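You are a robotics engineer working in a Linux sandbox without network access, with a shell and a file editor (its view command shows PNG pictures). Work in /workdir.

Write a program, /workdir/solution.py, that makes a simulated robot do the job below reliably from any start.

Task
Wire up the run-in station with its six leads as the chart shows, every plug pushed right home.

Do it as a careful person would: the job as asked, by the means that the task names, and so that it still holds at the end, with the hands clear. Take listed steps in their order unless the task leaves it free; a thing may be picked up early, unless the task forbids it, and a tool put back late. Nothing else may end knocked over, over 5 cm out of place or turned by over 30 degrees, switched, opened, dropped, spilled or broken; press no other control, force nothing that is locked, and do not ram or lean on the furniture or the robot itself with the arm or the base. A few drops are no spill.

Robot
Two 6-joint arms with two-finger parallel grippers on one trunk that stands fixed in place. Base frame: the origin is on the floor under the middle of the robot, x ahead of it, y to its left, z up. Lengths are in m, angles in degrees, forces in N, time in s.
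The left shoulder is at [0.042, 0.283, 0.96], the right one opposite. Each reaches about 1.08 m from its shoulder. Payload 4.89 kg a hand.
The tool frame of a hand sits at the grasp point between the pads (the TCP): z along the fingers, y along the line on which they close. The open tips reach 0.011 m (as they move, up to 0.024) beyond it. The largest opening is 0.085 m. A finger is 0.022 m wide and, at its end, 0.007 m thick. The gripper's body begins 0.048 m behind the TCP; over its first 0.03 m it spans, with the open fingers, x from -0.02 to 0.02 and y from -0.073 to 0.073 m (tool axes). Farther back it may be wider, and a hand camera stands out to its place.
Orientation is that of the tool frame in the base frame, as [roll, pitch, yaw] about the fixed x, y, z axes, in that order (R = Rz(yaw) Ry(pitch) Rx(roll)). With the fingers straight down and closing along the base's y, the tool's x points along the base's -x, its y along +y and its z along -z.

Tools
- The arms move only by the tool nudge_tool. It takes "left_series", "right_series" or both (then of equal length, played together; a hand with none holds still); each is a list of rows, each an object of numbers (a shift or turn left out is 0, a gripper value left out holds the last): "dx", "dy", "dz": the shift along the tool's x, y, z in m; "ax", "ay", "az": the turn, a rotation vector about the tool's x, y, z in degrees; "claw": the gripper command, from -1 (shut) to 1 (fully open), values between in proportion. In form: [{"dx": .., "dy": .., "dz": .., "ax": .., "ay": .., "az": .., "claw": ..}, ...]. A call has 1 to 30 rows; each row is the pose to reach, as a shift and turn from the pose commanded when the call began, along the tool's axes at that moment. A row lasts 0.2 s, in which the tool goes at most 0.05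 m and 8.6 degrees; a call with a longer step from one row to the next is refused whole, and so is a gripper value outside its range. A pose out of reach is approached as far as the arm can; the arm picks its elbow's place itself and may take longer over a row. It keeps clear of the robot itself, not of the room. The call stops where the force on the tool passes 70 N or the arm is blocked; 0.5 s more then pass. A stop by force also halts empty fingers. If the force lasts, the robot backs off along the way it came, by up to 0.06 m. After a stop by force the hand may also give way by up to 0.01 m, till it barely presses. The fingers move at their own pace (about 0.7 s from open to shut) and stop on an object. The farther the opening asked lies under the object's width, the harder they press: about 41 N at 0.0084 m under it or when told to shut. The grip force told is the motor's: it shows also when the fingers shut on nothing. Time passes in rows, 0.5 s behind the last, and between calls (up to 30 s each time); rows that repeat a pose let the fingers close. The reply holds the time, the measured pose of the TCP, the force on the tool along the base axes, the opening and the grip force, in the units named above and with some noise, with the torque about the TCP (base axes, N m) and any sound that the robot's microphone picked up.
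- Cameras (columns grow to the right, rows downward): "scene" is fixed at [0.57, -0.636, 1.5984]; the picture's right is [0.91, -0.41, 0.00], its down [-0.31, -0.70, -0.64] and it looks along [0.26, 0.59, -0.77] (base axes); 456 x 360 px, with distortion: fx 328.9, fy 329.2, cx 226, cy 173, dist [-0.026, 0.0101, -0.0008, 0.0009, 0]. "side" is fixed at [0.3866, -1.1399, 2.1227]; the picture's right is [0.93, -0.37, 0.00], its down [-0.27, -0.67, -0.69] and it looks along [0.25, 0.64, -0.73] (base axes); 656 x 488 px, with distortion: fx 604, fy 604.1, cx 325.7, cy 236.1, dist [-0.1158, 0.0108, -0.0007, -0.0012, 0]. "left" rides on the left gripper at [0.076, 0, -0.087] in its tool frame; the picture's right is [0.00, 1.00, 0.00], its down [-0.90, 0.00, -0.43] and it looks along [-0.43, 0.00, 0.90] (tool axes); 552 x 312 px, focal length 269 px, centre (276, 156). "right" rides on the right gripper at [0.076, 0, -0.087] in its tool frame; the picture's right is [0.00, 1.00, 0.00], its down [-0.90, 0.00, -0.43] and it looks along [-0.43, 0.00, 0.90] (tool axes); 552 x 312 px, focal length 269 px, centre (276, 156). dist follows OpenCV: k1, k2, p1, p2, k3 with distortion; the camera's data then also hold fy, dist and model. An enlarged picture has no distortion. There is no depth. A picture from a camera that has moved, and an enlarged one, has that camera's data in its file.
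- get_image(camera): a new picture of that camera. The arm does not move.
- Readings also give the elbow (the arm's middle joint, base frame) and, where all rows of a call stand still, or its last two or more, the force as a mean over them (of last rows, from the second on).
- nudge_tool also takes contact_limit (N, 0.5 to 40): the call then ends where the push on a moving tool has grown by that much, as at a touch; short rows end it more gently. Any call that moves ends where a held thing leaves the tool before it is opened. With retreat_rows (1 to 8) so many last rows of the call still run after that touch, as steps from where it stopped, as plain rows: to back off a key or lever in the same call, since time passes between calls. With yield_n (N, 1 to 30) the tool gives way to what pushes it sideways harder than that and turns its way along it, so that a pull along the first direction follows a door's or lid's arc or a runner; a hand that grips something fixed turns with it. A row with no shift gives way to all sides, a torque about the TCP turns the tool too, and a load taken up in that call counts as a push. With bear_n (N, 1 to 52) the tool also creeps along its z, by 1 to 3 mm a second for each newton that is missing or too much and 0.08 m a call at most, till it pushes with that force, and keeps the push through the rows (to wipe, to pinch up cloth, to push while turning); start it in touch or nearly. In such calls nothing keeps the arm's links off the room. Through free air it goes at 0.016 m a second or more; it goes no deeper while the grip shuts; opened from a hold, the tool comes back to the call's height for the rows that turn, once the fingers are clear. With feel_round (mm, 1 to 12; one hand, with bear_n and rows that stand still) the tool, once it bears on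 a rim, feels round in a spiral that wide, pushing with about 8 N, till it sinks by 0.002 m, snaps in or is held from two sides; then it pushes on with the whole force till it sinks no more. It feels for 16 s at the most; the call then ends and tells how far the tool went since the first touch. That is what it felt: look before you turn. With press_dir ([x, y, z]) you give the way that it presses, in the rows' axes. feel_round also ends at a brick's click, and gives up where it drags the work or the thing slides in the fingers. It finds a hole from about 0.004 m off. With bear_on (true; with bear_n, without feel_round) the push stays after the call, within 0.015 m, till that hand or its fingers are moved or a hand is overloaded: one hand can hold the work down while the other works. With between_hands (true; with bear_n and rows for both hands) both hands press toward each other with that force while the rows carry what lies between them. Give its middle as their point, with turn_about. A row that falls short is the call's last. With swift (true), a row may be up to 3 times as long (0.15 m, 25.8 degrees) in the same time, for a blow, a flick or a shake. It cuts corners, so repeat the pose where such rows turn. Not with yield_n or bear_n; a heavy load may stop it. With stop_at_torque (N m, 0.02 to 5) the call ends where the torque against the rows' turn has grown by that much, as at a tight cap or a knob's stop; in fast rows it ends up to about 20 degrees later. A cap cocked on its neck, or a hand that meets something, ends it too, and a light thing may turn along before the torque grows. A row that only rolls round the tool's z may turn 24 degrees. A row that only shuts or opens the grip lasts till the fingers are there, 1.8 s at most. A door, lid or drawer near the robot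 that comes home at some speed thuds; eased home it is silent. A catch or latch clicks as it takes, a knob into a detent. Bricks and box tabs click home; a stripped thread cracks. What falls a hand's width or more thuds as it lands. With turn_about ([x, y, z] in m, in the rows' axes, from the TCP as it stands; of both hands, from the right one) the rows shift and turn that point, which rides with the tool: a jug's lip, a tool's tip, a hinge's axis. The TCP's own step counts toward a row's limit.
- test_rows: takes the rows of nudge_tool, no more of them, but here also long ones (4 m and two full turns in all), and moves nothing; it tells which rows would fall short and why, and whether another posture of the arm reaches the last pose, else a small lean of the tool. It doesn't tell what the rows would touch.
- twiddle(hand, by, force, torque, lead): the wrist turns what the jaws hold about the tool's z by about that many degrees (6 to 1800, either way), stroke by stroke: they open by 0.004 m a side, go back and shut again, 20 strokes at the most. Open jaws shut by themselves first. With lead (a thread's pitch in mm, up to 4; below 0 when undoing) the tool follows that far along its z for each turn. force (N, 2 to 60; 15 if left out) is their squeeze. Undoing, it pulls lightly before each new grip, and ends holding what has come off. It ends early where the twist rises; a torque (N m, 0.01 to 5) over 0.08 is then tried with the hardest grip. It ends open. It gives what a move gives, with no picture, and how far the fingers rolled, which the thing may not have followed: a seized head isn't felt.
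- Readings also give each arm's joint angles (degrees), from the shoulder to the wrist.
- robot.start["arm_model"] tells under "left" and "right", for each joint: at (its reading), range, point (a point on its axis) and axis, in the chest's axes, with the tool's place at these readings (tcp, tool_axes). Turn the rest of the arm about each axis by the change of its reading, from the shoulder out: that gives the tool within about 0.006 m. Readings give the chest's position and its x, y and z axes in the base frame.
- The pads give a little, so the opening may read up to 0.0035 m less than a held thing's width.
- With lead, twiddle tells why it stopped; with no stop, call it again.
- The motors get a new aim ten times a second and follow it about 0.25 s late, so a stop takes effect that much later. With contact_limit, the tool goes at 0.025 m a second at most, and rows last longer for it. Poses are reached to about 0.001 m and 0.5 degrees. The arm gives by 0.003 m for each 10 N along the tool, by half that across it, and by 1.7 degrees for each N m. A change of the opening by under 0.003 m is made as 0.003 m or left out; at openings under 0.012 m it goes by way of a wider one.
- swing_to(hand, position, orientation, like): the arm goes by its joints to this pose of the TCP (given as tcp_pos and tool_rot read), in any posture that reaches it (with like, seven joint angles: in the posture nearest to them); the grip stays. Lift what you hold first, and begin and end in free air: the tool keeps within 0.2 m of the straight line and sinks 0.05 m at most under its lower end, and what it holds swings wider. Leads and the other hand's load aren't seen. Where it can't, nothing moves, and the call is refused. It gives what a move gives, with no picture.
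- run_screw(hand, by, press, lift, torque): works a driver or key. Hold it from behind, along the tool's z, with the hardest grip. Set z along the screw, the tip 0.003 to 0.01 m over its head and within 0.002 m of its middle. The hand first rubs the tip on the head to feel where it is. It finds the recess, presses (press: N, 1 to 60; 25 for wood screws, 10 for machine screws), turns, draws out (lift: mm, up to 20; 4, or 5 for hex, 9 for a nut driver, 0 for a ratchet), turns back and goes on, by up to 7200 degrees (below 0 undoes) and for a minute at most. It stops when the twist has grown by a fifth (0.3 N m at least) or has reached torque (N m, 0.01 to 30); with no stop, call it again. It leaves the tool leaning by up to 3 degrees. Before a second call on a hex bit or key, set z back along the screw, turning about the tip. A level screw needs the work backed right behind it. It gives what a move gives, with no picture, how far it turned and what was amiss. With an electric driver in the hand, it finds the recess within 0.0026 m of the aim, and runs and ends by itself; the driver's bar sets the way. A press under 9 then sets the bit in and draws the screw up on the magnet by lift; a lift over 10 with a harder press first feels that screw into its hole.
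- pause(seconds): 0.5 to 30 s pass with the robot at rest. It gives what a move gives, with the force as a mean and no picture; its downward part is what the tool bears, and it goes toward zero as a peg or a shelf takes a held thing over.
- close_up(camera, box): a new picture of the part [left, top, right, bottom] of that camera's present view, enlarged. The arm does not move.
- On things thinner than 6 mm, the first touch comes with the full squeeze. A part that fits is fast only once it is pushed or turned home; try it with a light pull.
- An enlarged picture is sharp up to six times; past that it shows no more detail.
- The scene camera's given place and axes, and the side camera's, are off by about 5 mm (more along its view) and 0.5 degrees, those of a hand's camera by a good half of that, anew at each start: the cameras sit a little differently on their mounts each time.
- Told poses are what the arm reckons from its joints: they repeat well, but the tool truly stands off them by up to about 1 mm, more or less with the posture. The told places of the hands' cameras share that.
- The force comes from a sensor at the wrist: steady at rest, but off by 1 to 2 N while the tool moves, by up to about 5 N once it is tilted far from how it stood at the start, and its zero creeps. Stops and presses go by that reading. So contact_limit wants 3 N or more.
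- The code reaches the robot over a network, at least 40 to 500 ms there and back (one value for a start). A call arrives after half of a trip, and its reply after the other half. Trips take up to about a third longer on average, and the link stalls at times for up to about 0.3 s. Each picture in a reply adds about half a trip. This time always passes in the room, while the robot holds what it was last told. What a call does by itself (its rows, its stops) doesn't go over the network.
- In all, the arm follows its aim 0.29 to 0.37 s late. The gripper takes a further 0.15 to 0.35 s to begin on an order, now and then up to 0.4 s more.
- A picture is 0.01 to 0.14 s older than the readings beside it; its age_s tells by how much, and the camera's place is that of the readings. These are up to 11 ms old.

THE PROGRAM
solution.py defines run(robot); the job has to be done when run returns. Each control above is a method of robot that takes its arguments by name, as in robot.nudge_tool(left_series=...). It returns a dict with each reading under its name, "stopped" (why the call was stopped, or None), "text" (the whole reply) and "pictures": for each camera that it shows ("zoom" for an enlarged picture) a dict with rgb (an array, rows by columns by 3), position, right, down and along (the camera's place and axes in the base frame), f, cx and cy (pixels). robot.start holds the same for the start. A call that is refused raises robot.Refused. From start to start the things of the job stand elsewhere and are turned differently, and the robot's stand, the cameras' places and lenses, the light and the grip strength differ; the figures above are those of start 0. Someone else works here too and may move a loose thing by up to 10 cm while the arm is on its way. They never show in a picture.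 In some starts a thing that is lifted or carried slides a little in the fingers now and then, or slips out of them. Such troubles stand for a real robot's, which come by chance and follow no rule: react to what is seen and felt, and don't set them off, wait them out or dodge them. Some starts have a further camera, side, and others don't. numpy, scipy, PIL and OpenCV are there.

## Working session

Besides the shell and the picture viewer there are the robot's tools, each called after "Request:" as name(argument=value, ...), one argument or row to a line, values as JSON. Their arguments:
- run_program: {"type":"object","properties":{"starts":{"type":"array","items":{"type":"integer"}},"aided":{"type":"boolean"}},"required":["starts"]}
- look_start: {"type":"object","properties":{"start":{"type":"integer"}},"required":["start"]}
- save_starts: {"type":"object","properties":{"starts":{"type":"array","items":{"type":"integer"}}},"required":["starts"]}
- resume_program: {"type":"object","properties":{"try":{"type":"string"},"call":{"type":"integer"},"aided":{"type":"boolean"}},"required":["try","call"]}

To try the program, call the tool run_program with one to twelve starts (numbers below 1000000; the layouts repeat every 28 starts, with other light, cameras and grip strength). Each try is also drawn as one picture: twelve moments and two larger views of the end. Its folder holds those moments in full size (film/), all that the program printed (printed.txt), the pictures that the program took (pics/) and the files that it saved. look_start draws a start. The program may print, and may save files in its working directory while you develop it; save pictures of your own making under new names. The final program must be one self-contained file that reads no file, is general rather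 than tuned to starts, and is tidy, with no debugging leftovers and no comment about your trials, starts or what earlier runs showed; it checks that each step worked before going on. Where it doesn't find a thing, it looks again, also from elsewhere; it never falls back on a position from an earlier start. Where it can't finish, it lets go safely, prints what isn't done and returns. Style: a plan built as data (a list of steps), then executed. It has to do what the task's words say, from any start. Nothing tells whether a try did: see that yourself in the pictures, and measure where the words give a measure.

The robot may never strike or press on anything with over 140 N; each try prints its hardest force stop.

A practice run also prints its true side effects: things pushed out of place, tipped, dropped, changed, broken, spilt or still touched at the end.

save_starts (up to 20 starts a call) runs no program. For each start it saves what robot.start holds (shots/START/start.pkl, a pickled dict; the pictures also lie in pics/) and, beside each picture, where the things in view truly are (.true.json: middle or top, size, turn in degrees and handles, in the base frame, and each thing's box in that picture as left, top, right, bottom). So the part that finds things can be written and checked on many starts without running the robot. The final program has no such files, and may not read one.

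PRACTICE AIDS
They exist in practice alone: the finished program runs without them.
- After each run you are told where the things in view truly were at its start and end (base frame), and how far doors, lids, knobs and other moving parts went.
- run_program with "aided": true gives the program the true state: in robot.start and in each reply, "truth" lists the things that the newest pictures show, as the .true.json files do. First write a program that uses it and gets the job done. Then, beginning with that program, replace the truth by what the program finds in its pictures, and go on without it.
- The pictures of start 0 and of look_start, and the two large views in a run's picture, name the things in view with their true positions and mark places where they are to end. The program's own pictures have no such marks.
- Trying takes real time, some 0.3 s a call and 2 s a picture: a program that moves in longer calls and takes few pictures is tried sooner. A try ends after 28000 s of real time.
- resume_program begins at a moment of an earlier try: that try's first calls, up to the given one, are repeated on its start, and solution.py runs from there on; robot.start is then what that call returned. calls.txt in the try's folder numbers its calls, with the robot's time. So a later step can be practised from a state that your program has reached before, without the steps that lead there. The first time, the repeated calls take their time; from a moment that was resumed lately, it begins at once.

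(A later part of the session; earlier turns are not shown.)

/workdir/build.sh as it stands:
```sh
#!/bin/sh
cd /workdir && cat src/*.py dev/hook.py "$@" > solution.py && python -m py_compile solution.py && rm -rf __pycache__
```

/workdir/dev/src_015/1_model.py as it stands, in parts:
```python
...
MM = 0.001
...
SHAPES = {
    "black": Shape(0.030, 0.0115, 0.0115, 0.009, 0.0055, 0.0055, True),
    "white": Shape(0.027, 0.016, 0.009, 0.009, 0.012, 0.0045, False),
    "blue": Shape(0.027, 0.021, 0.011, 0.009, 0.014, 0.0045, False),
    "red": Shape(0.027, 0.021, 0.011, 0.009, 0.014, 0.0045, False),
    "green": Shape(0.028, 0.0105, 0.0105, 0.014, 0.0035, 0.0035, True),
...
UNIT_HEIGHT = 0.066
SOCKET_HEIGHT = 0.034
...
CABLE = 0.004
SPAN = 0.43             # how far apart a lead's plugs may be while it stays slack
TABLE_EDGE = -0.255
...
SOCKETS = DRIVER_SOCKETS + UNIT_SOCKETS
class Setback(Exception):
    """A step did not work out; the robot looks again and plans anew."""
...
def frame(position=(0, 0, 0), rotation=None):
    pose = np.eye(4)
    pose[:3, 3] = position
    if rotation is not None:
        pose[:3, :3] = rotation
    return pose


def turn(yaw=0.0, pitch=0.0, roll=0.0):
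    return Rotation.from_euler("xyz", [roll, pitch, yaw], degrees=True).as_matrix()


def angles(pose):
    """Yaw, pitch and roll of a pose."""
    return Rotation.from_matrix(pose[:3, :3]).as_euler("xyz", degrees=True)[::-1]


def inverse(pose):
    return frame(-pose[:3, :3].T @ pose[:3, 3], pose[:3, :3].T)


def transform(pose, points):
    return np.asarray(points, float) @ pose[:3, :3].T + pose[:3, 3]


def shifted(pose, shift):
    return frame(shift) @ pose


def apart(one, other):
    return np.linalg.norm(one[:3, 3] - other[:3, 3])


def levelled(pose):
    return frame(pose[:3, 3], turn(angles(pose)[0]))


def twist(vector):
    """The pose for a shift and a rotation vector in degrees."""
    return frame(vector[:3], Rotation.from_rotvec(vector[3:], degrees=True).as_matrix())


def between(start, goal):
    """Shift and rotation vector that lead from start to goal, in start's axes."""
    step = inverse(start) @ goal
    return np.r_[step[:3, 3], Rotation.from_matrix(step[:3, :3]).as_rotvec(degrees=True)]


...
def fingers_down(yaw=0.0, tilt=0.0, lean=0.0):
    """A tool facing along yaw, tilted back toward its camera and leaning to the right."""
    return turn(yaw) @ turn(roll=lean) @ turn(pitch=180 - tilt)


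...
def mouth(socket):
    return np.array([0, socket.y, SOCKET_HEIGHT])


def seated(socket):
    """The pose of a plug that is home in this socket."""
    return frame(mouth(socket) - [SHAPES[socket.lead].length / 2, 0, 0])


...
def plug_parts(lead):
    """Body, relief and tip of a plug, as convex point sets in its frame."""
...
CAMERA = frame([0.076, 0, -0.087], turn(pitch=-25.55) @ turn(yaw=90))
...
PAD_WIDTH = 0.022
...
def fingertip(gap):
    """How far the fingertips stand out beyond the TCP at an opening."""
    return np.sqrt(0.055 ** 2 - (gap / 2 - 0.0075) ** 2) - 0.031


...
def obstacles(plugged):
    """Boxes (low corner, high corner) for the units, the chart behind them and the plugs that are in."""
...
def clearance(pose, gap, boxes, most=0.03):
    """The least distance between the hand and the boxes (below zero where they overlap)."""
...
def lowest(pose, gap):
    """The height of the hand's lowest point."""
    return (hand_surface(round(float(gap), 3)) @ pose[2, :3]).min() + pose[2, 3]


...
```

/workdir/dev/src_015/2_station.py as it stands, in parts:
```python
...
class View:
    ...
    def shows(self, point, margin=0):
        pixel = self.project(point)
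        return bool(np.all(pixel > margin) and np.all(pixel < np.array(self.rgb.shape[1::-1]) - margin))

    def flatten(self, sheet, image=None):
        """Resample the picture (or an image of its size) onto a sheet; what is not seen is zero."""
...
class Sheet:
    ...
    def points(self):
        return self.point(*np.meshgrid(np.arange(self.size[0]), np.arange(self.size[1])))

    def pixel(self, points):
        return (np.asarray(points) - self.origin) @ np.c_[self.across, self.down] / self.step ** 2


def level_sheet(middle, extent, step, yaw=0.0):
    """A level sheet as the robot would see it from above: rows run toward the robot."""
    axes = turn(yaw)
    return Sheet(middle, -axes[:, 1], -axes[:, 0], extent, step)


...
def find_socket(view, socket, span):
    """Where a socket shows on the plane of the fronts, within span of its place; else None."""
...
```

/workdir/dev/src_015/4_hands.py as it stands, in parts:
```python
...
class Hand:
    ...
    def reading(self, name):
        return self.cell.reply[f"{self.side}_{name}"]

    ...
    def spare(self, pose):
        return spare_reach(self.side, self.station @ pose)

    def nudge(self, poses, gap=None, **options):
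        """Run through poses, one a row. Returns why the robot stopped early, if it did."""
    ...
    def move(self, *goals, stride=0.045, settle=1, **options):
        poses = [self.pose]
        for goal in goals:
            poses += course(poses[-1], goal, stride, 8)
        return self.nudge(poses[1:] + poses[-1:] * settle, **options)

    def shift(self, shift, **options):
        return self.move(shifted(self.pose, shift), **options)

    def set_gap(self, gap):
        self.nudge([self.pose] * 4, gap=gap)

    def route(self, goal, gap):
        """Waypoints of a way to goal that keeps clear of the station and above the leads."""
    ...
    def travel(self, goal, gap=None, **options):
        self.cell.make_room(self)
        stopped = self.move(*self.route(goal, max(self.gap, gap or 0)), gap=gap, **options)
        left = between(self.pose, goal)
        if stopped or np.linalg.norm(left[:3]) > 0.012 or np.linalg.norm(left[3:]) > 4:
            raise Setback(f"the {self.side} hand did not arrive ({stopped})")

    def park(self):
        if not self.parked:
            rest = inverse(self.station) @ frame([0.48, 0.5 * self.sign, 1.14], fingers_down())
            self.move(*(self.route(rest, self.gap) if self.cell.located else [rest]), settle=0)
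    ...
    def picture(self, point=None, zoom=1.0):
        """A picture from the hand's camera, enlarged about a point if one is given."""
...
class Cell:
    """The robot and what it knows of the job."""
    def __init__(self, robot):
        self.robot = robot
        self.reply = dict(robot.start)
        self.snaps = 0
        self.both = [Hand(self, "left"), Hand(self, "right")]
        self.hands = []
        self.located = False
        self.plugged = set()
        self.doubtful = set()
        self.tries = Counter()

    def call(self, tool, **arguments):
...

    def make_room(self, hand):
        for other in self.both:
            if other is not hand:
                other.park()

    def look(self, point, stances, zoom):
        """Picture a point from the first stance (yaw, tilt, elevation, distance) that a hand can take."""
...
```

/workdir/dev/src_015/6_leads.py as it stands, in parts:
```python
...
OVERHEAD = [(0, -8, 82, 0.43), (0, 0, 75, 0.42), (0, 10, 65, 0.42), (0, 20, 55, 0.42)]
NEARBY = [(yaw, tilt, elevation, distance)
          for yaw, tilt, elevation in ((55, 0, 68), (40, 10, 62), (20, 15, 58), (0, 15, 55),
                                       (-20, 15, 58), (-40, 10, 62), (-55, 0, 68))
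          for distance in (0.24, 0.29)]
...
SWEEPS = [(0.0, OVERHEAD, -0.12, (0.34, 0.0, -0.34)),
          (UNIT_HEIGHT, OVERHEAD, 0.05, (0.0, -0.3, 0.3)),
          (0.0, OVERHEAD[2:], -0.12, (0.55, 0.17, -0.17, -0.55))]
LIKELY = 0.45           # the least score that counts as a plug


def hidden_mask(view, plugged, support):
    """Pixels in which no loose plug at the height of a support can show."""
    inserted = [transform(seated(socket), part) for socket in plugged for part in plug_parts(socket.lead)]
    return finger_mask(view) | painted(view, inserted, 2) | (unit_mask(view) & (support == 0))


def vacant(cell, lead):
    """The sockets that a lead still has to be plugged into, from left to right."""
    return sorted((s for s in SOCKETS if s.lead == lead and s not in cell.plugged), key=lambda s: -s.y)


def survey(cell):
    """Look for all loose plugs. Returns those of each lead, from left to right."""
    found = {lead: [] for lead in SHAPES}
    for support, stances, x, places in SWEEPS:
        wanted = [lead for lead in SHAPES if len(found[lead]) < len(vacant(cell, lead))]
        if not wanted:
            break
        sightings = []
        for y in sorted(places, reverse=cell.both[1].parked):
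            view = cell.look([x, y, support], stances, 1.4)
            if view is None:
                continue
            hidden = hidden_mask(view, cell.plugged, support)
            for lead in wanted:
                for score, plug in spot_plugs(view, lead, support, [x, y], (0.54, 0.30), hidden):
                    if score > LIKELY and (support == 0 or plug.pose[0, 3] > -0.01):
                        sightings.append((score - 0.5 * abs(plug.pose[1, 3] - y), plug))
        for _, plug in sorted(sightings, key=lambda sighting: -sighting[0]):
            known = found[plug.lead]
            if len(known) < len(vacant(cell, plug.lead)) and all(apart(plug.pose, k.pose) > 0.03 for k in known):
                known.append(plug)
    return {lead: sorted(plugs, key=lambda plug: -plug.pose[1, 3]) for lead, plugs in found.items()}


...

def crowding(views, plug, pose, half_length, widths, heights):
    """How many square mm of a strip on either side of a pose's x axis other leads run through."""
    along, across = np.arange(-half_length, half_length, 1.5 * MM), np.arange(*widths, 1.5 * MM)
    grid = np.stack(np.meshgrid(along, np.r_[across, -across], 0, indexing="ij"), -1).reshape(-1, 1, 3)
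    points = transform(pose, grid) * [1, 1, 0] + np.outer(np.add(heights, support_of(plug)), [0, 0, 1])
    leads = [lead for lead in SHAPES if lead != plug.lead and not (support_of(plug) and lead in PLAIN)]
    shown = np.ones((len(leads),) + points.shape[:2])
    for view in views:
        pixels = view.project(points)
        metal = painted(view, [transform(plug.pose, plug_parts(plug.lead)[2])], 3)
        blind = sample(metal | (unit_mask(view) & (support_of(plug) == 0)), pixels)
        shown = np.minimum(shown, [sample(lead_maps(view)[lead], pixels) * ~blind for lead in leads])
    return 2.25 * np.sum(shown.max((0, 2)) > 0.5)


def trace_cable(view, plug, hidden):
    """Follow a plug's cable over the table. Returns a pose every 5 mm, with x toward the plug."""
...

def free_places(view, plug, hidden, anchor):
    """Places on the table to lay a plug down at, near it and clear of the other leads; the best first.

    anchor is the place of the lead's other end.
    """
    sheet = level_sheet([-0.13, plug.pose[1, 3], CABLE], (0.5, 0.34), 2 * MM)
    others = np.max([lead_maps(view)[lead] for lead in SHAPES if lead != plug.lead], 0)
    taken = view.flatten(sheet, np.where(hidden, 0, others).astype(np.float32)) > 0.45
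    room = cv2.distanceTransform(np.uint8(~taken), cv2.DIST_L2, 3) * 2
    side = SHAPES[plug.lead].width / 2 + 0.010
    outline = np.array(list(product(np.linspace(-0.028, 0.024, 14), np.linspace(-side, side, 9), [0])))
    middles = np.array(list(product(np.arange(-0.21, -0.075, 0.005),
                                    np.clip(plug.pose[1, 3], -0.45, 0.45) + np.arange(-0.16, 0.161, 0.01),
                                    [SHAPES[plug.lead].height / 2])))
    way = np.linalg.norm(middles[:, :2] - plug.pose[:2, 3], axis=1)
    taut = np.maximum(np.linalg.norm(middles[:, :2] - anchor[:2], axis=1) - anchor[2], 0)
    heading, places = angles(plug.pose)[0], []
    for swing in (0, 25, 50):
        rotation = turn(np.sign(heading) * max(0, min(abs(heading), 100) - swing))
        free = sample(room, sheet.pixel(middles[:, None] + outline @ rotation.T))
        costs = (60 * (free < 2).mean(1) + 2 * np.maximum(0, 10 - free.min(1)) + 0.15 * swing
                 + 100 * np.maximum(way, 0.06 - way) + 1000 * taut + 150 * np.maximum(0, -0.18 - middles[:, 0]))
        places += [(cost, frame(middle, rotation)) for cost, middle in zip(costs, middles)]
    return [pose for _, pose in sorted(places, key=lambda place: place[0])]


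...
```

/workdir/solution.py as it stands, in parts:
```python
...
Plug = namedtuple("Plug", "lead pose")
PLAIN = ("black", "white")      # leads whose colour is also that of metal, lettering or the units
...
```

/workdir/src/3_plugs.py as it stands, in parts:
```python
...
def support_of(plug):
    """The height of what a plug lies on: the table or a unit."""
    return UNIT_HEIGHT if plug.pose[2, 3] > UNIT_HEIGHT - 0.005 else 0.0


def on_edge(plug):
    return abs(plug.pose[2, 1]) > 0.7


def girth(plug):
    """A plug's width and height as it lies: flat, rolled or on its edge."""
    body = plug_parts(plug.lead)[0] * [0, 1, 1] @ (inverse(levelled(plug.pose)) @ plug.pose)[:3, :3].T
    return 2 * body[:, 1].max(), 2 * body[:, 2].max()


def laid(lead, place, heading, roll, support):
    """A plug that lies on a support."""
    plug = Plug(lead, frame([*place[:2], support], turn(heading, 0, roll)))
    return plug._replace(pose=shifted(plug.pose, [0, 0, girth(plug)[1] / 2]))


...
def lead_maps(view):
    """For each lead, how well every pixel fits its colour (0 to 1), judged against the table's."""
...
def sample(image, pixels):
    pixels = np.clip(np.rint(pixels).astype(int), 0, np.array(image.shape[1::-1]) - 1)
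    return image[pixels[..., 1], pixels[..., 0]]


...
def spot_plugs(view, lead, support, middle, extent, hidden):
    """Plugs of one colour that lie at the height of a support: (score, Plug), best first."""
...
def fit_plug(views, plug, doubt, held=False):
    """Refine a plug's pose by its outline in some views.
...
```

View /workdir/view/m.png

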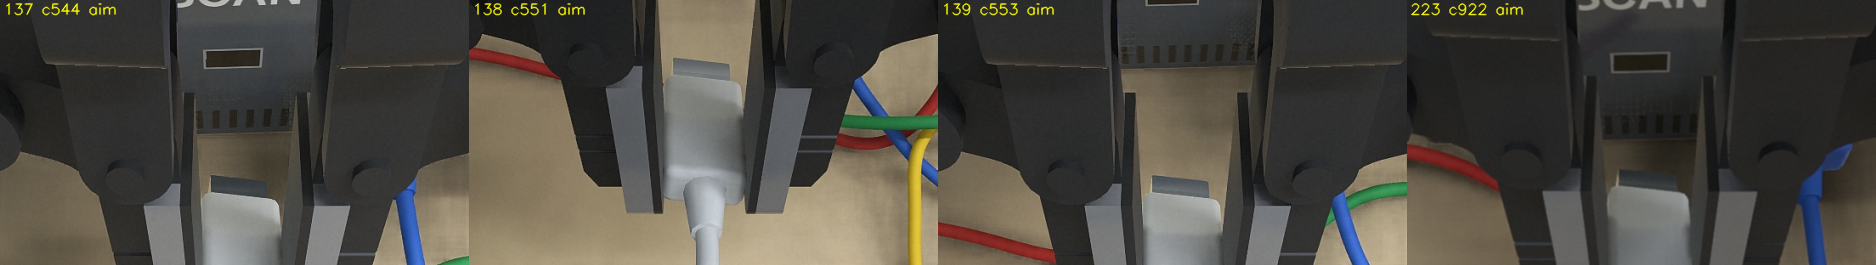

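```bash
cd /workdir && python - <<'EOF'
p='src/4_hands.py'; s=open(p).read()
s=s.replace('''        self.plugged = set()
        self.doubtful = set()
        self.tries = Counter()
''','''        self.loose = {}             # for a vacant socket, its plug as last seen
        self.plugged = set()
        self.pressed = set()        # sockets whose plug has snapped in or has had the hardest push
        self.doubtful = set()       # sockets whose plug has to be looked at
        self.proud = set()          # sockets whose plug will not go right home
        self.tries = Counter()
        self.failures = []          # (lead, kind of try, place), so as to try elsewhere next
''')
s=s.replace('''    def make_room(self, hand):''','''    def tried(self, lead, kind, pose, radius):
        return sum(old[:2] == (lead, kind) and apart(old[2], pose) < radius for old in self.failures)

    def make_room(self, hand):''')
s=s.replace('''        stopped = self.move(*self.route(goal, max(self.gap, gap or 0)), gap=gap, **options)
        left = between(self.pose, goal)
        if stopped or np.linalg.norm(left[:3]) > 0.012 or np.linalg.norm(left[3:]) > 4:
            raise Setback(f"the {self.side} hand did not arrive ({stopped})")
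''','''        stopped = self.move(*self.route(goal, max(self.gap, gap or 0)), gap=gap, **options)
        if stopped or not self.is_at(goal):
            raise Setback(f"the {self.side} hand did not arrive")

    def is_at(self, goal):
        left = between(self.pose, goal)
        return np.linalg.norm(left[:3]) < 0.012 and np.linalg.norm(left[3:]) < 4
''')
open(p,'w').write(s)

p='src/6_leads.py'; s=open(p).read()
a=s.index('LIKELY = '); b=s.index('def hidden_mask')
s=s[:a]+'''LIKELY = 0.33           # the least score that counts as a plug
SURE = 0.55             # and the score that ends the search for it


'''+s[b:]
a=s.index('def survey'); b=s.index('def crowding')
s=s[:a]+'''def sweep(cell, leads, support, stances, x, places):
    """Take a row of pictures. Returns the plugs of some leads that show in them: (score, Plug)."""
    sightings = []
    for y in sorted(places, reverse=cell.both[1].parked):
        view = cell.look([x, y, support], stances, 1.4)
        if view is None:
            continue
        hidden = hidden_mask(view, cell.plugged, support)
        for lead in leads:
            for score, plug in spot_plugs(view, lead, support, [x, y], (0.54, 0.30), hidden):
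                score -= 0.3 * abs(plug.pose[1, 3] - y) + 0.15 * cell.tried(lead, "look", plug.pose, 0.02)
                if support == 0:
                    sightings.append((score - 0.3 * (plug.pose[0, 3] < TABLE_EDGE + 0.015), plug))
                elif plug.pose[0, 3] > -0.01 and not on_edge(plug):
                    sightings.append((score - 0.2 * (lead in PLAIN), plug))
    return sightings


def survey(cell):
    """Look for the loose plugs and allot them to the vacant sockets, a lead's left one to its left socket."""
    def best(lead, least):
        plugs = []
        for score, plug in sorted(sightings, key=lambda sighting: -sighting[0]):
            if plug.lead == lead and score > least and all(apart(plug.pose, p.pose) > 0.03 for p in plugs):
                plugs.append(plug)
        return sorted(plugs[:len(vacant(cell, lead))], key=lambda plug: -plug.pose[1, 3])

    sightings = []
    for pictures in SWEEPS:
        wanted = [lead for lead in SHAPES if len(best(lead, SURE)) < len(vacant(cell, lead))]
        if wanted:
            sightings += sweep(cell, wanted, *pictures)
    cell.loose = {}
    for lead in SHAPES:
        plugs, sockets = best(lead, LIKELY), vacant(cell, lead)
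        note('survey', lead, [np.r_[p.pose[:3, 3] * 1e3, angles(p.pose)[0]].round().astype(int).tolist() for p in plugs])
        if len(plugs) == 1:
            sockets.sort(key=lambda socket: abs(socket.y - plugs[0].pose[1, 3]))
        cell.loose.update(zip(sockets, plugs))


def settle_on(views, plug):
    """Fit a roughly known plug to some views, however it may have rolled. Returns it and the misfit."""
    fits = []
    for roll in (0,) if SHAPES[plug.lead].round else (0, 90, 45, -45):
        start = laid(plug.lead, plug.pose[:3, 3], angles(plug.pose)[0], roll, support_of(plug))
        fitted, misfit = fit_plug(views, start, (0.004, 0.004, 0.003, 0.1 if SHAPES[plug.lead].round else 8, 5, 10))
        fits.append((fitted, misfit + (0.015 if roll else 0)))
    return min(fits, key=lambda fit: fit[1])


def examine(cell, socket):
    """Look at a socket's plug from two sides. Returns it as it lies now, and the views."""
    plug, views, seen = cell.loose[socket], [], False
    for side in (1, -1, 1):
        place = plug.pose[:3, 3]
        if len(views) == 2 and (views[0].shows(place, 45) or not seen):
            break
        view = cell.look(place, [(side * yaw, *rest) for yaw, *rest in NEARBY], 2)
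        if view is None:
            raise Setback(f"the {plug.lead} plug is out of sight")
        views = views[-1:] + [view]
        hidden = hidden_mask(view, cell.plugged, support_of(plug))
        found = spot_plugs(view, plug.lead, support_of(plug), place, (0.14, 0.14), hidden)
        if found and found[0][0] > LIKELY:
            plug, seen = found[0][1], True
    fitted, misfit = settle_on(views, plug)
    note('examined', plug.lead, fitted.pose[:3, 3] * 1e3, angles(fitted.pose), seen, round(misfit, 2))
    if not seen or misfit > 0.36:
        cell.failures.append((plug.lead, "look", plug.pose))
        raise Setback(f"the {plug.lead} plug is no longer where it was")
    cell.loose[socket] = fitted
    return fitted, views


'''+s[b:]
a=s.index('def free_places')
s=s[:a]+'''def leash(cell, socket):
    """Where the other end of a plug's lead is (x, y), and how far from there the plug may be carried."""
    place = cell.loose[socket].pose[:2, 3]
    other = next(s for s in SOCKETS if s.lead == socket.lead and s != socket)
    if other in cell.plugged:
        return mouth(other)[:2], max(SPAN, np.linalg.norm(place - mouth(other)[:2]))
    end = cell.loose.get(other, cell.loose[socket]).pose[:2, 3]
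    return end, max(SPAN, np.linalg.norm(place - end) + 0.04)


def free_places(cell, socket, view, hidden):
    """Places on the table to lay a plug down at, near it and clear of the leads; the best first.

    A plug that is moved back along its cable springs forward again, so such places come late.
    """
    plug = cell.loose[socket]
    sheet = level_sheet([-0.13, plug.pose[1, 3], CABLE], (0.5, 0.34), 2 * MM)
    afar = np.linalg.norm(sheet.points()[..., :2] - plug.pose[:2, 3], axis=-1) > 0.1
    taken = np.any([(view.flatten(sheet, np.where(hidden, 0, lead_maps(view)[lead]).astype(np.float32)) > 0.45)
                    & (afar | (lead != plug.lead)) for lead in SHAPES], 0)
    room = cv2.distanceTransform(np.uint8(~taken), cv2.DIST_L2, 3) * 2
    side = SHAPES[plug.lead].width / 2 + 0.010
    outline = np.array(list(product(np.linspace(-0.028, 0.024, 14), np.linspace(-side, side, 9), [0])))
    middles = np.array(list(product(np.arange(-0.21, -0.075, 0.005),
                                    np.clip(plug.pose[1, 3], -0.45, 0.45) + np.arange(-0.16, 0.161, 0.01),
                                    [SHAPES[plug.lead].height / 2])))
    shifts = middles[:, :2] - plug.pose[:2, 3]
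    way = np.linalg.norm(shifts, axis=1)
    end, span = leash(cell, socket)
    effort = (100 * np.maximum(way, 0.06 - way) + 400 * np.maximum(0, -shifts @ plug.pose[:2, 0])
              + 1000 * np.maximum(0, np.linalg.norm(middles[:, :2] - end, axis=1) - span)
              + 150 * np.maximum(0, -0.18 - middles[:, 0]))
    for lead, kind, pose in cell.failures:
        if (lead, kind) == (plug.lead, "lay"):
            effort += 12 * (np.linalg.norm(middles[:, :2] - pose[:2, 3], axis=1) < 0.025)
    heading, places = angles(plug.pose)[0], []
    for swing in (0, 25, 50):
        rotation = turn(np.sign(heading) * max(0, min(abs(heading), 100) - swing))
        free = sample(room, sheet.pixel(middles[:, None] + outline @ rotation.T))
        costs = effort + 60 * (free < 2).mean(1) + 2 * np.maximum(0, 10 - free.min(1)) + 0.3 * swing
        places += [(cost, frame(middle, rotation)) for cost, middle in zip(costs, middles)]
    return [pose for _, pose in sorted(places, key=lambda place: place[0])]


def standing_out(cell, socket):
    """How far the plug stands out of its seat in a socket; None if it is not there."""
    for yaw in (0, 30, -30):
        plug = Plug(socket.lead, seated(socket))
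        view = cell.look(plug.pose[:3, 3], [(yaw, 0, 74, 0.22), (yaw, 10, 66, 0.24), (yaw, 20, 56, 0.26)], 3)
        if view is None:
            continue
        plug, misfit = fit_plug([view], plug, (0.006, 0.0007, 0.0002, 0.1, 0.5, 1))
        note('standing out', socket.name, (plug.pose[:3, 3] - seated(socket)[:3, 3]) * 1e3, round(misfit, 2))
        if misfit < 0.35:
            return seated(socket)[0, 3] - plug.pose[0, 3]
    return None
'''
open(p,'w').write(s)
EOF
cat > src/7_moves.py <<'EOF'


# ------------------------------------------------------ taking hold of a lead

# A way to take a lead: the hand, the tool's pose with the fingertips down on the support,
# and the opening to come down with.
Grip = namedtuple("Grip", "hand pose gap")

NOSE = 0.007            # from a plug's front to the pads, when it is held for plugging in
PLAY = 0.0025           # between a plug and each pad, as the fingers come and go
CARRY_HEIGHT = 0.075
TUG = 9                 # the pull at which a lead counts as caught
GIVE = 0.00027          # how far the arm gives, for each newton against the plug
ASKEW = 32              # the roll from which a plug has to be laid flat


def reaching(point, rotation, gap, support):
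    """The tool pose whose axis runs through a point and whose fingertips are just down on a support."""
    pose = frame(point, rotation)
    return pose @ frame([0, 0, (support - lowest(pose, gap)) / rotation[2, 2]])


def raised(pose, height):
    return shifted(pose, [0, 0, height])


def roll_of(plug):
    return (angles(plug.pose)[2] + 90) % 180 - 90


def able_hands(cell, poses):
    """The hands that reach all these poses, the one at work first."""
    return sorted((hand for hand in cell.hands if all(hand.spare(pose) > 0.008 for pose in poses)),
                  key=lambda hand: hand.parked)


def way_down_is_free(cell, pose, gap):
    boxes = obstacles(cell.plugged)
    return all(clearance(raised(pose, height), gap, boxes, 0.005) > 0.003 for height in (0.004, 0.025, 0.05, 0.08))


def pad_place(plug):
    """The place on a plug's axis, levelled, at which the pads take it for plugging in."""
    return levelled(plug.pose) @ frame([SHAPES[plug.lead].length / 2 - NOSE - PAD_WIDTH / 2, 0, 0])


def plugging_pose(plug, tilt):
    gap = SHAPES[plug.lead].width + 2 * PLAY
    return reaching(pad_place(plug)[:3, 3], fingers_down(angles(plug.pose)[0], tilt), gap, support_of(plug))


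def plugging_grip(cell, plug, socket):
    """A grip with which a plug can be taken where it lies and pushed into a socket; else None."""
    gap = max(SHAPES[plug.lead].width, girth(plug)[0]) + 2 * PLAY
    for tilt in (10, 5, 15, 20, 25, 30):
        pose = plugging_pose(plug, tilt)
        home = seated(socket) @ inverse(levelled(plug.pose)) @ pose
        hands = able_hands(cell, [pose, raised(pose, 0.08), home, raised(home, 0.05), shifted(home, [-0.08, 0, 0.06])])
        if hands and way_down_is_free(cell, pose, gap) and clearance(home, gap, obstacles(cell.plugged), 0.005) > MM:
            return Grip(hands[0], pose, gap)
    return None


def lifting_grip(cell, pose, width, support):
    """A grip, as upright as may be, about a place on a lead that runs along the pose's x; else None."""
    gap = max(width + 2 * PLAY, 0.015)
    for tilt, about in product((0, 10, 20), (0, 180)):
        tool = reaching(pose[:3, 3], fingers_down(angles(pose)[0] + about, tilt), gap, support)
        hands = able_hands(cell, [tool, raised(tool, 0.08)])
        if hands and way_down_is_free(cell, tool, gap):
            return Grip(hands[0], tool, gap)
    return None


def hover(grip, plug):
    """Bring the fingers over a plug and check on it once more. Returns the grip and the plug, corrected."""
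    hand = grip.hand
    hand.travel(raised(grip.pose, 0.08), gap=grip.gap, settle=0)
    hand.move(raised(grip.pose, 0.03), stride=0.02, settle=2)
    seen, misfit = fit_plug([hand.picture(plug.pose[:3, 3], 2)], plug, (0.002, 0.003, 0.0003, 0.3, 0.3, 4))
    note('hover', plug.lead, between(plug.pose, seen.pose) * [1e3, 1e3, 1e3, 1, 1, 1], round(misfit, 2))
    if misfit > 0.42 or apart(seen.pose, plug.pose) > 0.006:
        raise Setback(f"the {plug.lead} plug has moved")
    change = levelled(seen.pose) @ inverse(levelled(plug.pose))
    change[2, 3] = 0
    return grip._replace(pose=change @ grip.pose), seen


def touch_down(hand, pose, height):
    """Lower the hand by way of a height above a pose till it touches. Returns how far above the pose that is."""
    if not hand.move(raised(pose, height), stride=0.005, settle=0, contact_limit=7):
        hand.move(raised(pose, -0.004), stride=0.002, contact_limit=4)
    return hand.pose[2, 3] - pose[2, 3]


def brush_aside(grip):
    """Spread the fingers on the cables they have landed on, to clear the way down."""
    hand, boxes = grip.hand, obstacles(grip.hand.cell.plugged)
    for gap in grip.gap + np.array([0.028, 0.02, 0.012]):
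        pose = raised(hand.pose, fingertip(gap) - fingertip(grip.gap) - MM)
        if clearance(pose, gap, boxes, 0.005) > MM:
            hand.nudge([pose] * 5, gap=gap)
            break
    hand.shift([0, 0, 0.014], stride=0.007, settle=0)
    hand.set_gap(grip.gap)


def come_down(grip, top, highest):
    """Lower the fingers about a lead, from its top to at least the highest touch that will do."""
    touch = touch_down(grip.hand, grip.pose, top)
    if highest < touch < 0.016:
        brush_aside(grip)
        note('brushed', round(touch * 1e3, 1))
        touch = touch_down(grip.hand, grip.pose, top)
    note('touch', round(touch * 1e3, 1), round(highest * 1e3, 1))
    if touch > highest:
        raise Setback("something lies under the fingers")


def shut(hand, least, most):
    """Shut the fingers just above where they touched; the opening has to end within limits."""
    hand.nudge([raised(hand.pose, 0.7 * MM)] * 2)
    hand.holding = True
    hand.set_gap(0)
    note('closed', round(hand.gap * 1e3, 1), hand.reading('gripper_force'))
    if not least < hand.gap < most:
        raise Setback("the fingers did not shut on the lead alone")


def carry(hand, *goals):
    """Move a held lead through some poses, gently enough to notice if it catches or slips out."""
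    gap = hand.gap
    stopped = hand.move(*goals, stride=0.03, contact_limit=TUG)
    if hand.gap < 0.6 * gap:
        raise Setback("the lead slipped out of the fingers")
    if stopped or not hand.is_at(goals[-1]):
        raise Setback("the lead could not be carried all the way")


def carry_over(hand, goal, *onward):
    """Lift a held lead over the others and bring it above a pose, then on through further poses."""
    height = max(CARRY_HEIGHT, lowest(hand.pose, hand.gap) + 0.02)
    carry(hand, raised(hand.pose, height - lowest(hand.pose, hand.gap)))
    carry(hand, *hand.route(raised(goal, height - lowest(goal, hand.gap)), 0.03), *onward)


def let_go(hand):
    """Open the fingers a little and draw them clear."""
    hand.set_gap(max(hand.gap + 2 * PLAY, 0.013))
    hand.holding = False
    hand.move(hand.pose @ frame([0, 0, -0.02]), raised(hand.pose @ frame([0, 0, -0.03]), 0.05), stride=0.015, settle=0)


def lay_down(hand):
    """Lower a held lead on to what lies below it and let go."""
    height = lowest(hand.pose, hand.gap)
    touch_down(hand, raised(hand.pose, -height), min(0.014, height))
    hand.nudge([raised(hand.pose, MM + PLAY * abs(hand.pose[2, 1]))] * 2)
    let_go(hand)


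def recover(hand):
    """After a setback: lay down what the hand holds, clear of the units, and lift the hand."""
    height = lowest(hand.pose, hand.gap)
    if hand.holding:
        if hand.gap > CABLE / 2 and height > 0.016 and not UNIT_HEIGHT - 2 * MM < height < UNIT_HEIGHT + 0.006:
            hand.shift([min(0, -0.09 - hand.pose[0, 3]), 0, 0], stride=0.01, contact_limit=2 * TUG)
            lay_down(hand)
        else:
            let_go(hand)
    elif height < 0.08:
        hand.shift([0, 0, 0.09 - height], stride=0.015)


# ------------------------------------------------------------ setting plugs free

def raking_pose(cell, plug):
    """Where shut fingers can come down behind a plug near the units, or on it: (hand, pose), else None."""
    far = max(transform(plug.pose, np.vstack(plug_parts(plug.lead)))[:, 0])
    x = min(far + 0.002 + PAD_WIDTH / 2, -0.0025 - PAD_WIDTH / 2)
    landing = 0 if x - PAD_WIDTH / 2 > far + MM else girth(plug)[1] - 2 * MM
    boxes = obstacles(cell.plugged)
    for tilt, lean, back in product((0, 5, 10, 20, 35, 50), (0, -15, 15, -30, 30), (0, 2 * MM, 5 * MM)):
        pose = reaching([x - back, plug.pose[1, 3], landing], fingers_down(0, tilt, lean), 0, landing)
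        way = [pose, raised(pose, 0.012), shifted(pose, [-0.03, 0, 0]), shifted(pose, [-0.06, 0, 0])]
        hands = able_hands(cell, way + [shifted(pose, [-0.04, 0, 0.09])])
        if hands and all(clearance(p, 0, boxes, 0.005) > 0 for p in way):
            return hands[0], raised(pose, -landing)
    return None


def rake(plug, hand, pose):
    """Draw a plug away from the units with the shut fingers. Returns where it should lie then."""
    top = plug.pose[2, 3] + girth(plug)[1] / 2
    above = raised(pose, top + 0.010)
    hand.travel(shifted(above, [-0.04, 0, 0.06]), gap=0, settle=0)
    blocked = hand.move(shifted(above, [-0.02, 0, 0]), above, stride=0.015, contact_limit=8)
    touch = top + 0.010 if blocked else touch_down(hand, pose, top + 0.006)
    on_top = touch > top - 0.004
    stroke = max(0.070 + plug.pose[0, 3], 0.015)
    rolls = on_top and SHAPES[plug.lead].round
    if rolls:
        stroke = min(2 * stroke, 2 * (pose[0, 3] + PAD_WIDTH / 2 - plug.pose[0, 3]))
    note('rake', plug.lead, round(touch * 1e3, 1), on_top, round(stroke * 1e3))
    if touch > top + 0.006:
        hand.move(shifted(above, [-0.04, 0, 0.01]), stride=0.015)
        raise Setback("something is in the fingers' way")
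    start = raised(hand.pose, -1.5 * MM if on_top else 1.5 * MM)
    hand.move(start, shifted(start, [-stroke - 0.003, 0, 0]), stride=0.005, contact_limit=20)
    hand.move(raised(hand.pose, 0.02), shifted(hand.pose, [-0.02, 0, 0.08]), stride=0.02, settle=0)
    return plug._replace(pose=shifted(plug.pose, [-stroke * (0.5 if rolls else 1), 0, 0]))


def move_aside(cell, socket, grip, places, leans):
    """Carry a held lead so that its plug comes to lie at the first of some places that will do.

    The hand lays it down with one of some leans. Returns where the plug should lie then.
    """
    plug, hand = cell.loose[socket], grip.hand
    held = inverse(levelled(plug.pose)) @ grip.pose

    def goals():
        for place, lean in product(places, leans):
            goal = place @ frame(rotation=turn(roll=lean)) @ held
            goal = raised(goal, -lowest(goal, grip.gap))
            if (goal[0, 3] > -0.23 and hand in able_hands(cell, [goal, raised(goal, 0.08)])
                    and way_down_is_free(cell, goal, grip.gap)):
                yield place, goal

    choices = list(islice(goals(), 150))
    if not choices:
        raise Setback(f"there is no room for the {plug.lead} plug")
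    handy = (choice for choice in choices if plugging_grip(cell, plug._replace(pose=choice[0]), socket))
    place, goal = next(handy, None) or min(choices, key=lambda choice: abs(choice[0][1, 3] - socket.y))
    note('move aside', plug.lead, plug.pose[:3, 3] * 1e3, place[:3, 3] * 1e3, angles(place)[0].round(), leans)
    cell.failures.append((plug.lead, "lay", place))
    carry_over(hand, goal)
    lay_down(hand)
    return plug._replace(pose=place)


def ways_to_free(cell, plug, views, cable):
    """The ways in which a plug could be moved: (cost, kind, place, grip or stroke)."""
    (width, height), support = girth(plug), support_of(plug)
    ways = []
    for along in (-0.003, 0.003, -0.010, 0.010, -0.017, 0.017):
        pose = levelled(plug.pose) @ frame([along, 0, 0])
        grip = lifting_grip(cell, pose, width, support)
        if grip:
            top = plug.pose[2, 3] - support + height / 2
            over = crowding(views[:2], plug, pose, 0.013, (0, 0.35 * width), [top + CABLE / 2])
            beside = crowding(views[:2], plug, pose, 0.013, (width / 2, grip.gap / 2 + 0.008), [0.002, 0.01, 0.02])
            ways.append((2 * over + 0.1 * beside + 700 * abs(along), "body", pose, grip))
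    for index, pose in list(enumerate(cable))[2::3]:
        grip = lifting_grip(cell, pose, CABLE, 0)
        if grip:
            shown = [view for view in views[:2] if view.shows(pose[:3, 3], 40)] or views[2:]
            beside = crowding(shown, plug, pose, 0.014, (0, grip.gap / 2 + 0.008), [0.002, 0.01, 0.02])
            ways.append((25 + 1.2 * index + beside + abs(roll_of(plug)) / 2, "cable", pose, grip))
    stroke = raking_pose(cell, plug) if support == 0 and plug.pose[0, 3] > -0.075 else None
    return ways + ([(45, "rake", plug.pose, stroke)] if stroke else [])


def set_free(cell, socket, views):
    """Bring a socket's plug to a better place, in the most promising way."""
    plug = cell.loose[socket]
    shape, support = SHAPES[plug.lead], support_of(plug)
    overhead = cell.look([-0.12, np.clip(plug.pose[1, 3], -0.45, 0.45), 0], OVERHEAD, 1.4)
    if overhead is None:
        raise Setback(f"the {plug.lead} plug is out of sight")
    hidden = hidden_mask(overhead, cell.plugged, 0)
    cable = trace_cable(overhead, plug, hidden) if support == 0 else []
    ways = [(cost + 6 * cell.tries[socket, kind] + 25 * cell.tried(plug.lead, kind, place, 0.008), kind, place, way)
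            for cost, kind, place, way in ways_to_free(cell, plug, views + [overhead], cable)]
    if not ways:
        raise Setback(f"the {plug.lead} plug cannot be got at")
    note('ways', [(round(w[0]), w[1]) for w in sorted(ways, key=lambda w: w[0])[:5]])
    _, kind, place, way = min(ways, key=lambda way: way[0])
    cell.tries[socket, kind] += 1
    cell.failures.append((plug.lead, kind, place))
    if kind == "rake":
        cell.loose[socket] = rake(plug, *way)
        return
    leans = (0,)
    if kind == "body":
        way, plug = hover(way, plug)
        cell.loose[socket], height = plug, girth(plug)[1]
        middle = max(plug.pose[2, 3] - support, height / 2)
        come_down(way, middle + height / 2 + 0.005, middle + (0 if shape.round else height / 2 - 0.0035))
        shut(way.hand, shape.height - 0.003, shape.width + 0.0028)
        if abs(roll_of(plug)) > ASKEW:
            flip = (-1) ** cell.tries[socket, "lean"] if abs(roll_of(plug)) > 70 else 1
            leans = -np.sign(roll_of(plug)) * flip * np.array([min(abs(roll_of(plug)), 55), -55])
            cell.tries[socket, "lean"] += 1
    else:
        way.hand.travel(raised(way.pose, 0.08), gap=way.gap, settle=0)
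        way.hand.move(raised(way.pose, 0.03), stride=0.02, settle=0)
        come_down(way, 0.011, 0.002)
        shut(way.hand, 0.0005, CABLE + 0.002)
    cell.loose[socket] = move_aside(cell, socket, way, free_places(cell, socket, overhead, hidden), leans)


# ------------------------------------------------------------------ plugging in

FLUSH = 0.0012          # how far a plug that is home may seem to stand out


def pick_up(grip, plug):
    """Take a plug deep between the pads. Returns its pose in the tool frame, or None if they cannot get down."""
    hand, shape = grip.hand, SHAPES[plug.lead]
    grip, plug = hover(grip, plug)
    height = girth(plug)[1]
    touch = touch_down(hand, grip.pose, height + 0.004)
    note('touch', round(touch * 1e3, 1))
    if touch > 0.002:
        hand.move(raised(grip.pose, 0.08), stride=0.02, settle=0)
        return None
    shut(hand, shape.width - 0.002, shape.width + 0.002)
    lying = levelled(plug.pose)
    lying[2, 3] = support_of(plug) + np.clip(touch, -MM, MM) + height / 2
    held = inverse(hand.pose) @ lying
    return frame(held[:3, 3] * [1, 0, 1], turn(pitch=np.degrees(np.arcsin(held[2, 0])) - 180))


def waiting_pose(held, socket):
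    """The tool's pose before a socket at which its camera sees the held plug against the table."""
    height = 0.05
    eye = transform(inverse(held), CAMERA[:3, 3]) - [SHAPES[socket.lead].length / 2 + SHAPES[socket.lead].tip, 0, 0]
    back = SHAPES[socket.lead].tip + 0.012 - height * eye[0] / eye[2]
    return shifted(seated(socket), [-back, 0, height - SOCKET_HEIGHT]) @ inverse(held)


def check_hold(hand, held, socket, trust):
    """See how a plug lies in the fingers by now. Returns its pose in the tool frame."""
    shape = SHAPES[socket.lead]
    plug = Plug(socket.lead, hand.pose @ held)
    doubt = (0.0015, 0.0005, 0.0008, 0.1 if shape.round else 5, 1.5, 0.7)
    seen, misfit = fit_plug([hand.picture(plug.pose[:3, 3], 3)], plug, doubt, held=True)
    change = between(plug.pose, seen.pose)
    note('in hand', plug.lead, change * [1e3, 1e3, 1e3, 1, 1, 1], round(misfit, 2), held[:3, 3] * 1e3, round(angles(held)[1], 1))
    if misfit > 0.5:
        raise Setback(f"the {plug.lead} plug lies badly in the fingers")
    return held @ twist(change * (1 if trust else np.array([0, 0, 0, 1, 0, 0])))


def aim(hand, held, socket):
    """Bring a held plug in front of its socket by the hand's camera. Returns the tool's pose for it to be home."""
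    tip = SHAPES[socket.lead].tip
    home = seated(socket) @ inverse(held)
    if clearance(home, hand.gap, obstacles(hand.cell.plugged), 0.005) < -MM:
        raise Setback(f"the {socket.lead} plug lies badly in the fingers")
    carry(hand, shifted(home, [-tip - 0.03, 0, 0.012]), shifted(home, [-tip - 0.02, 0, 0]))
    seen = find_socket(hand.picture(mouth(socket), 3), socket, 0.004)
    note('socket', socket.name, None if seen is None else (seen - mouth(socket)) * 1e3)
    return home if seen is None else shifted(home, seen - mouth(socket))


def steady_force(hand):
    hand.nudge([hand.pose] * 2)
    return hand.force


def enter(hand, home, socket):
    """Lead the tip into the socket, feeling for it if it meets the rim. Returns whether it went in."""
    def depth():
        return hand.pose[0, 3] - home[0, 3] + SHAPES[socket.lead].tip

    snaps = hand.cell.snaps
    hand.move(shifted(home, [0.002, 0, 0]), stride=0.0012, contact_limit=12)
    note('entered', round(depth() * 1e3, 1), (hand.pose[:3, 3] - home[:3, 3]) * 1e3, hand.cell.snaps - snaps)
    if depth() < 0.0025:
        hand.nudge([hand.pose] * 2, bear_n=12, feel_round=4, press_dir=hand.pose[0, :3].tolist())
        note('felt', round(depth() * 1e3, 1), (hand.pose[:3, 3] - home[:3, 3]) * 1e3, hand.force, hand.cell.snaps - snaps)
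    return depth() > 0.0025


def press_home(hand, zero, farthest, snaps):
    """Push straight on, ever harder till a snap is heard, and then once more."""
    def press(force, stride):
        missing = force - (zero[0] - hand.force[0])
        way = farthest - hand.pose[0, 3] + GIVE * missing
        if missing > 3 and way > 0:
            hand.shift([way, 0, 0], stride=stride, contact_limit=float(min(missing, 40)))
        note('pressed', force, round((farthest - hand.pose[0, 3]) * 1e3, 1), hand.force - zero, hand.cell.snaps - snaps)

    for force, stride in ((26, 0.0012), (38, 0.0015), (46, 0.002)):
        if hand.cell.snaps == snaps:
            press(force, stride)
    if hand.cell.snaps > snaps:
        press(18, 0.0012)
    for _ in range(2):
        load = steady_force(hand) - zero
        if np.linalg.norm(load) < 3:
            break
        hand.nudge([shifted(hand.pose, GIVE * load * [1, 0.6, 0.6])] * 2)


def is_held_by_socket(hand):
    """Whether the plug resists a small step to the side."""
    start = hand.pose
    stopped = hand.shift([0, 0.004, 0], stride=0.001, contact_limit=4)
    hand.move(start)
    return bool(stopped)


def insert(cell, hand, held, socket):
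    """Carry a held plug to its socket, push it home and let go."""
    carry_over(hand, waiting_pose(held, socket), waiting_pose(held, socket))
    for attempt in range(3):
        held = check_hold(hand, held, socket, attempt > 0)
        home = aim(hand, held, socket)
        carry(hand, shifted(home, [-SHAPES[socket.lead].tip - 0.005, 0, 0]))
        zero, snaps = steady_force(hand), cell.snaps
        if enter(hand, home, socket):
            press_home(hand, zero, home[0, 3] + 0.003, snaps)
            note('seated', (inverse(hand.pose) @ seated(socket))[:3, 3] * 1e3, (hand.pose[:3, 3] - home[:3, 3]) * 1e3)
            if cell.snaps > snaps or is_held_by_socket(hand):
                break
        hand.move(shifted(hand.pose, [-0.025, 0, 0]), waiting_pose(held, socket), stride=0.01)
    else:
        raise Setback(f"the {socket.lead} plug did not find {socket.name}")
    cell.plugged.add(socket)
    (cell.pressed if cell.snaps > snaps else cell.doubtful).add(socket)
    let_go(hand)


def push_from_behind(cell, socket, out):
    """Shut the fingers behind a plug that stands out of its socket, and push it home by its shoulders."""
    gap, boxes = 0.016, obstacles(cell.plugged - {socket})
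    place = mouth(socket) - [SHAPES[socket.lead].length + max(out, 0) + 0.003 + PAD_WIDTH / 2, 0, 0]
    for tilt in (0, 5, 10, 15, 20):
        pose = reaching(place, fingers_down(0, tilt), gap, SOCKET_HEIGHT - 0.005)
        home = shifted(pose, [max(out, 0) + 0.003, 0, 0])
        hands = able_hands(cell, [home, raised(pose, 0.06)])
        if hands and clearance(home, gap, boxes, 0.005) > 2 * MM:
            break
    else:
        raise Setback(f"the plug in {socket.name} cannot be got at")
    hand = hands[0]
    hand.travel(raised(pose, 0.06), gap=gap, settle=0)
    if hand.move(pose, stride=0.01, contact_limit=6):
        raise Setback("something lies under the fingers")
    zero = steady_force(hand)
    hand.set_gap(0)
    note('from behind', socket.name, round(hand.gap * 1e3, 1))
    there = hand.gap > CABLE
    if there:
        press_home(hand, zero, home[0, 3] + 0.002, cell.snaps)
    let_go(hand)
    return there
EOF
cat > src/8_plan.py <<'EOF'


# -------------------------------------------------------------------- the plan

Step = namedtuple("Step", "action socket")
ROUNDS = 40
CLEAN = 12              # square mm of other leads that may show where the fingers go


def hemmed_in(cell, plug):
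    """Whether a plug lies where the fingers cannot come down about it."""
    return support_of(plug) > 0 or not way_down_is_free(cell, plugging_pose(plug, 10), SHAPES[plug.lead].width + 0.007)


def lies_ready(plug, views, leeway):
    """Whether a plug lies flat on its support, with no other lead on it or beside it."""
    shape = SHAPES[plug.lead]
    side = shape.width / 2
    beside = crowding(views, plug, pad_place(plug), 0.014, (side, side + PLAY + 0.008), [0.002, 0.01, 0.02])
    over = crowding(views, plug, levelled(plug.pose), 0.024, (0, side), [shape.height + CABLE / 2, 0.02])
    lifted = plug.pose[2, 3] - support_of(plug) - girth(plug)[1] / 2
    note('crowding', beside, over, round(lifted * 1e3, 1))
    return beside + over <= CLEAN * leeway and abs(roll_of(plug)) < ASKEW and lifted < 0.0025 * leeway


def draw_out(cell, socket):
    """Get a socket's plug away from the units."""
    for _ in range(6):
        plug, views = examine(cell, socket)
        if not hemmed_in(cell, plug):
            return
        set_free(cell, socket, views)
    raise Setback(f"the {socket.lead} plug stays hemmed in")


def connect(cell, socket):
    """Take a socket's plug, after setting it free of the other leads if need be, and push it in."""
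    for _ in range(5):
        plug, views = examine(cell, socket)
        grip = plugging_grip(cell, plug, socket)
        if grip and lies_ready(plug, views, 1 + cell.tries[socket, "body"]):
            held = pick_up(grip, plug)
            if held is not None:
                insert(cell, grip.hand, held, socket)
                if len(cell.plugged) == len(SOCKETS):
                    cell.doubtful |= cell.plugged
                return
        set_free(cell, socket, views)
    raise Setback(f"the {socket.lead} plug stays entangled")


def check(cell, socket):
    """See that a socket's plug is right home, and push it once more if it may not be."""
    out = standing_out(cell, socket)
    while out is not None and (out > FLUSH or socket not in cell.pressed) and cell.tries[socket, "push"] < 3:
        cell.tries[socket, "push"] += 1
        out = standing_out(cell, socket) if push_from_behind(cell, socket, out) else None
        cell.pressed.add(socket)
    cell.doubtful.discard(socket)
    cell.proud.discard(socket)
    if out is None:
        cell.plugged.discard(socket)
        cell.pressed.discard(socket)
    elif out > FLUSH or socket not in cell.pressed:
        cell.proud.add(socket)


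def in_order(cell):
    """The sockets whose plugs are in sight, so that a lead is not laid over a plug that is still to be taken."""
    left, order = dict(cell.loose), []

    def cost(socket):
        places = [plug.pose[:2, 3] for other, plug in left.items() if other != socket]
        buried = sum(abs(y - socket.y) < 0.06 and x > -0.16 for x, y in places)
        return 0.2 * buried + abs(left[socket].pose[1, 3]) + 0.3 * cell.tries[socket, connect]

    while left:
        order.append(min(left, key=cost))
        del left[order[-1]]
    return order


def make_plan(cell):
    """List the steps that are due: checks first, else clearing the strip before the units, else plugging in."""
    if cell.doubtful:
        return [Step(check, socket) for socket in sorted(cell.doubtful, key=lambda socket: socket.y)]
    survey(cell)
    hemmed = [socket for socket, plug in cell.loose.items()
              if hemmed_in(cell, plug) and cell.tries[socket, draw_out] < 3]
    if hemmed:
        return [Step(draw_out, socket) for socket in sorted(hemmed, key=lambda s: cell.loose[s].pose[0, 3])]
    return [Step(connect, socket) for socket in in_order(cell)]


def execute(cell, steps):
    """Carry out steps till one of them casts doubt on a plug."""
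    for step in steps:
        cell.tries[step.socket, step.action] += 1
        note('STEP', step.action.__name__, step.socket.name, cell.reply['clock'])
        step.action(cell, step.socket)
        if cell.doubtful and step.action is not check:
            return


def attempt(action, *arguments):
    """Do something; on a setback, say so. Returns whether it went through."""
    try:
        action(*arguments)
    except Setback as setback:
        note('SETBACK', setback)
        return False
    return True


def run(robot):
    cell = Cell(robot)
    if attempt(locate_station, cell):
        for _ in range(ROUNDS):
            if len(cell.plugged) == len(SOCKETS) and not cell.doubtful:
                break
            if not attempt(lambda: execute(cell, make_plan(cell))):
                for hand in cell.hands:
                    attempt(recover, hand)
    for hand in cell.both:
        attempt(hand.park)
    undone = [socket for socket in SOCKETS if socket not in cell.plugged - cell.doubtful - cell.proud]
    for socket in undone:
        print(f"Not done: the {socket.lead} lead is not home in {socket.name}.")
    if not undone:
        print("All twelve plugs are home.")
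EOF
cat >> dev/hook.py <<'EOF'
_STAT = Counter()
_note = note
def note(*a):
    _note(*a); _STAT[a[0]] += 1
    if a[0] == 'SETBACK': _STAT['why'] = (_STAT['why'] or []) + [str(a[1])[:34]]
_make_plan = make_plan
_CELL = []
def make_plan(cell):
    _CELL[:] = [cell]; _STAT['rounds'] += 1
    if _STAT['SETBACK'] >= 10 or cell.reply['clock'] > 2000 or _STAT['rounds'] > 18: return []
    return _make_plan(cell)
_run = run
def run(robot):
    _run(robot)
    cell = _CELL[0]
    print('t', round(cell.reply['clock']), 'snaps', cell.snaps, {k: _STAT[k] for k in ('rake', 'move aside', 'felt', 'brushed', 'from behind', 'SETBACK') if _STAT[k]})
EOF
./build.sh && echo ok
```

```text
ok
```

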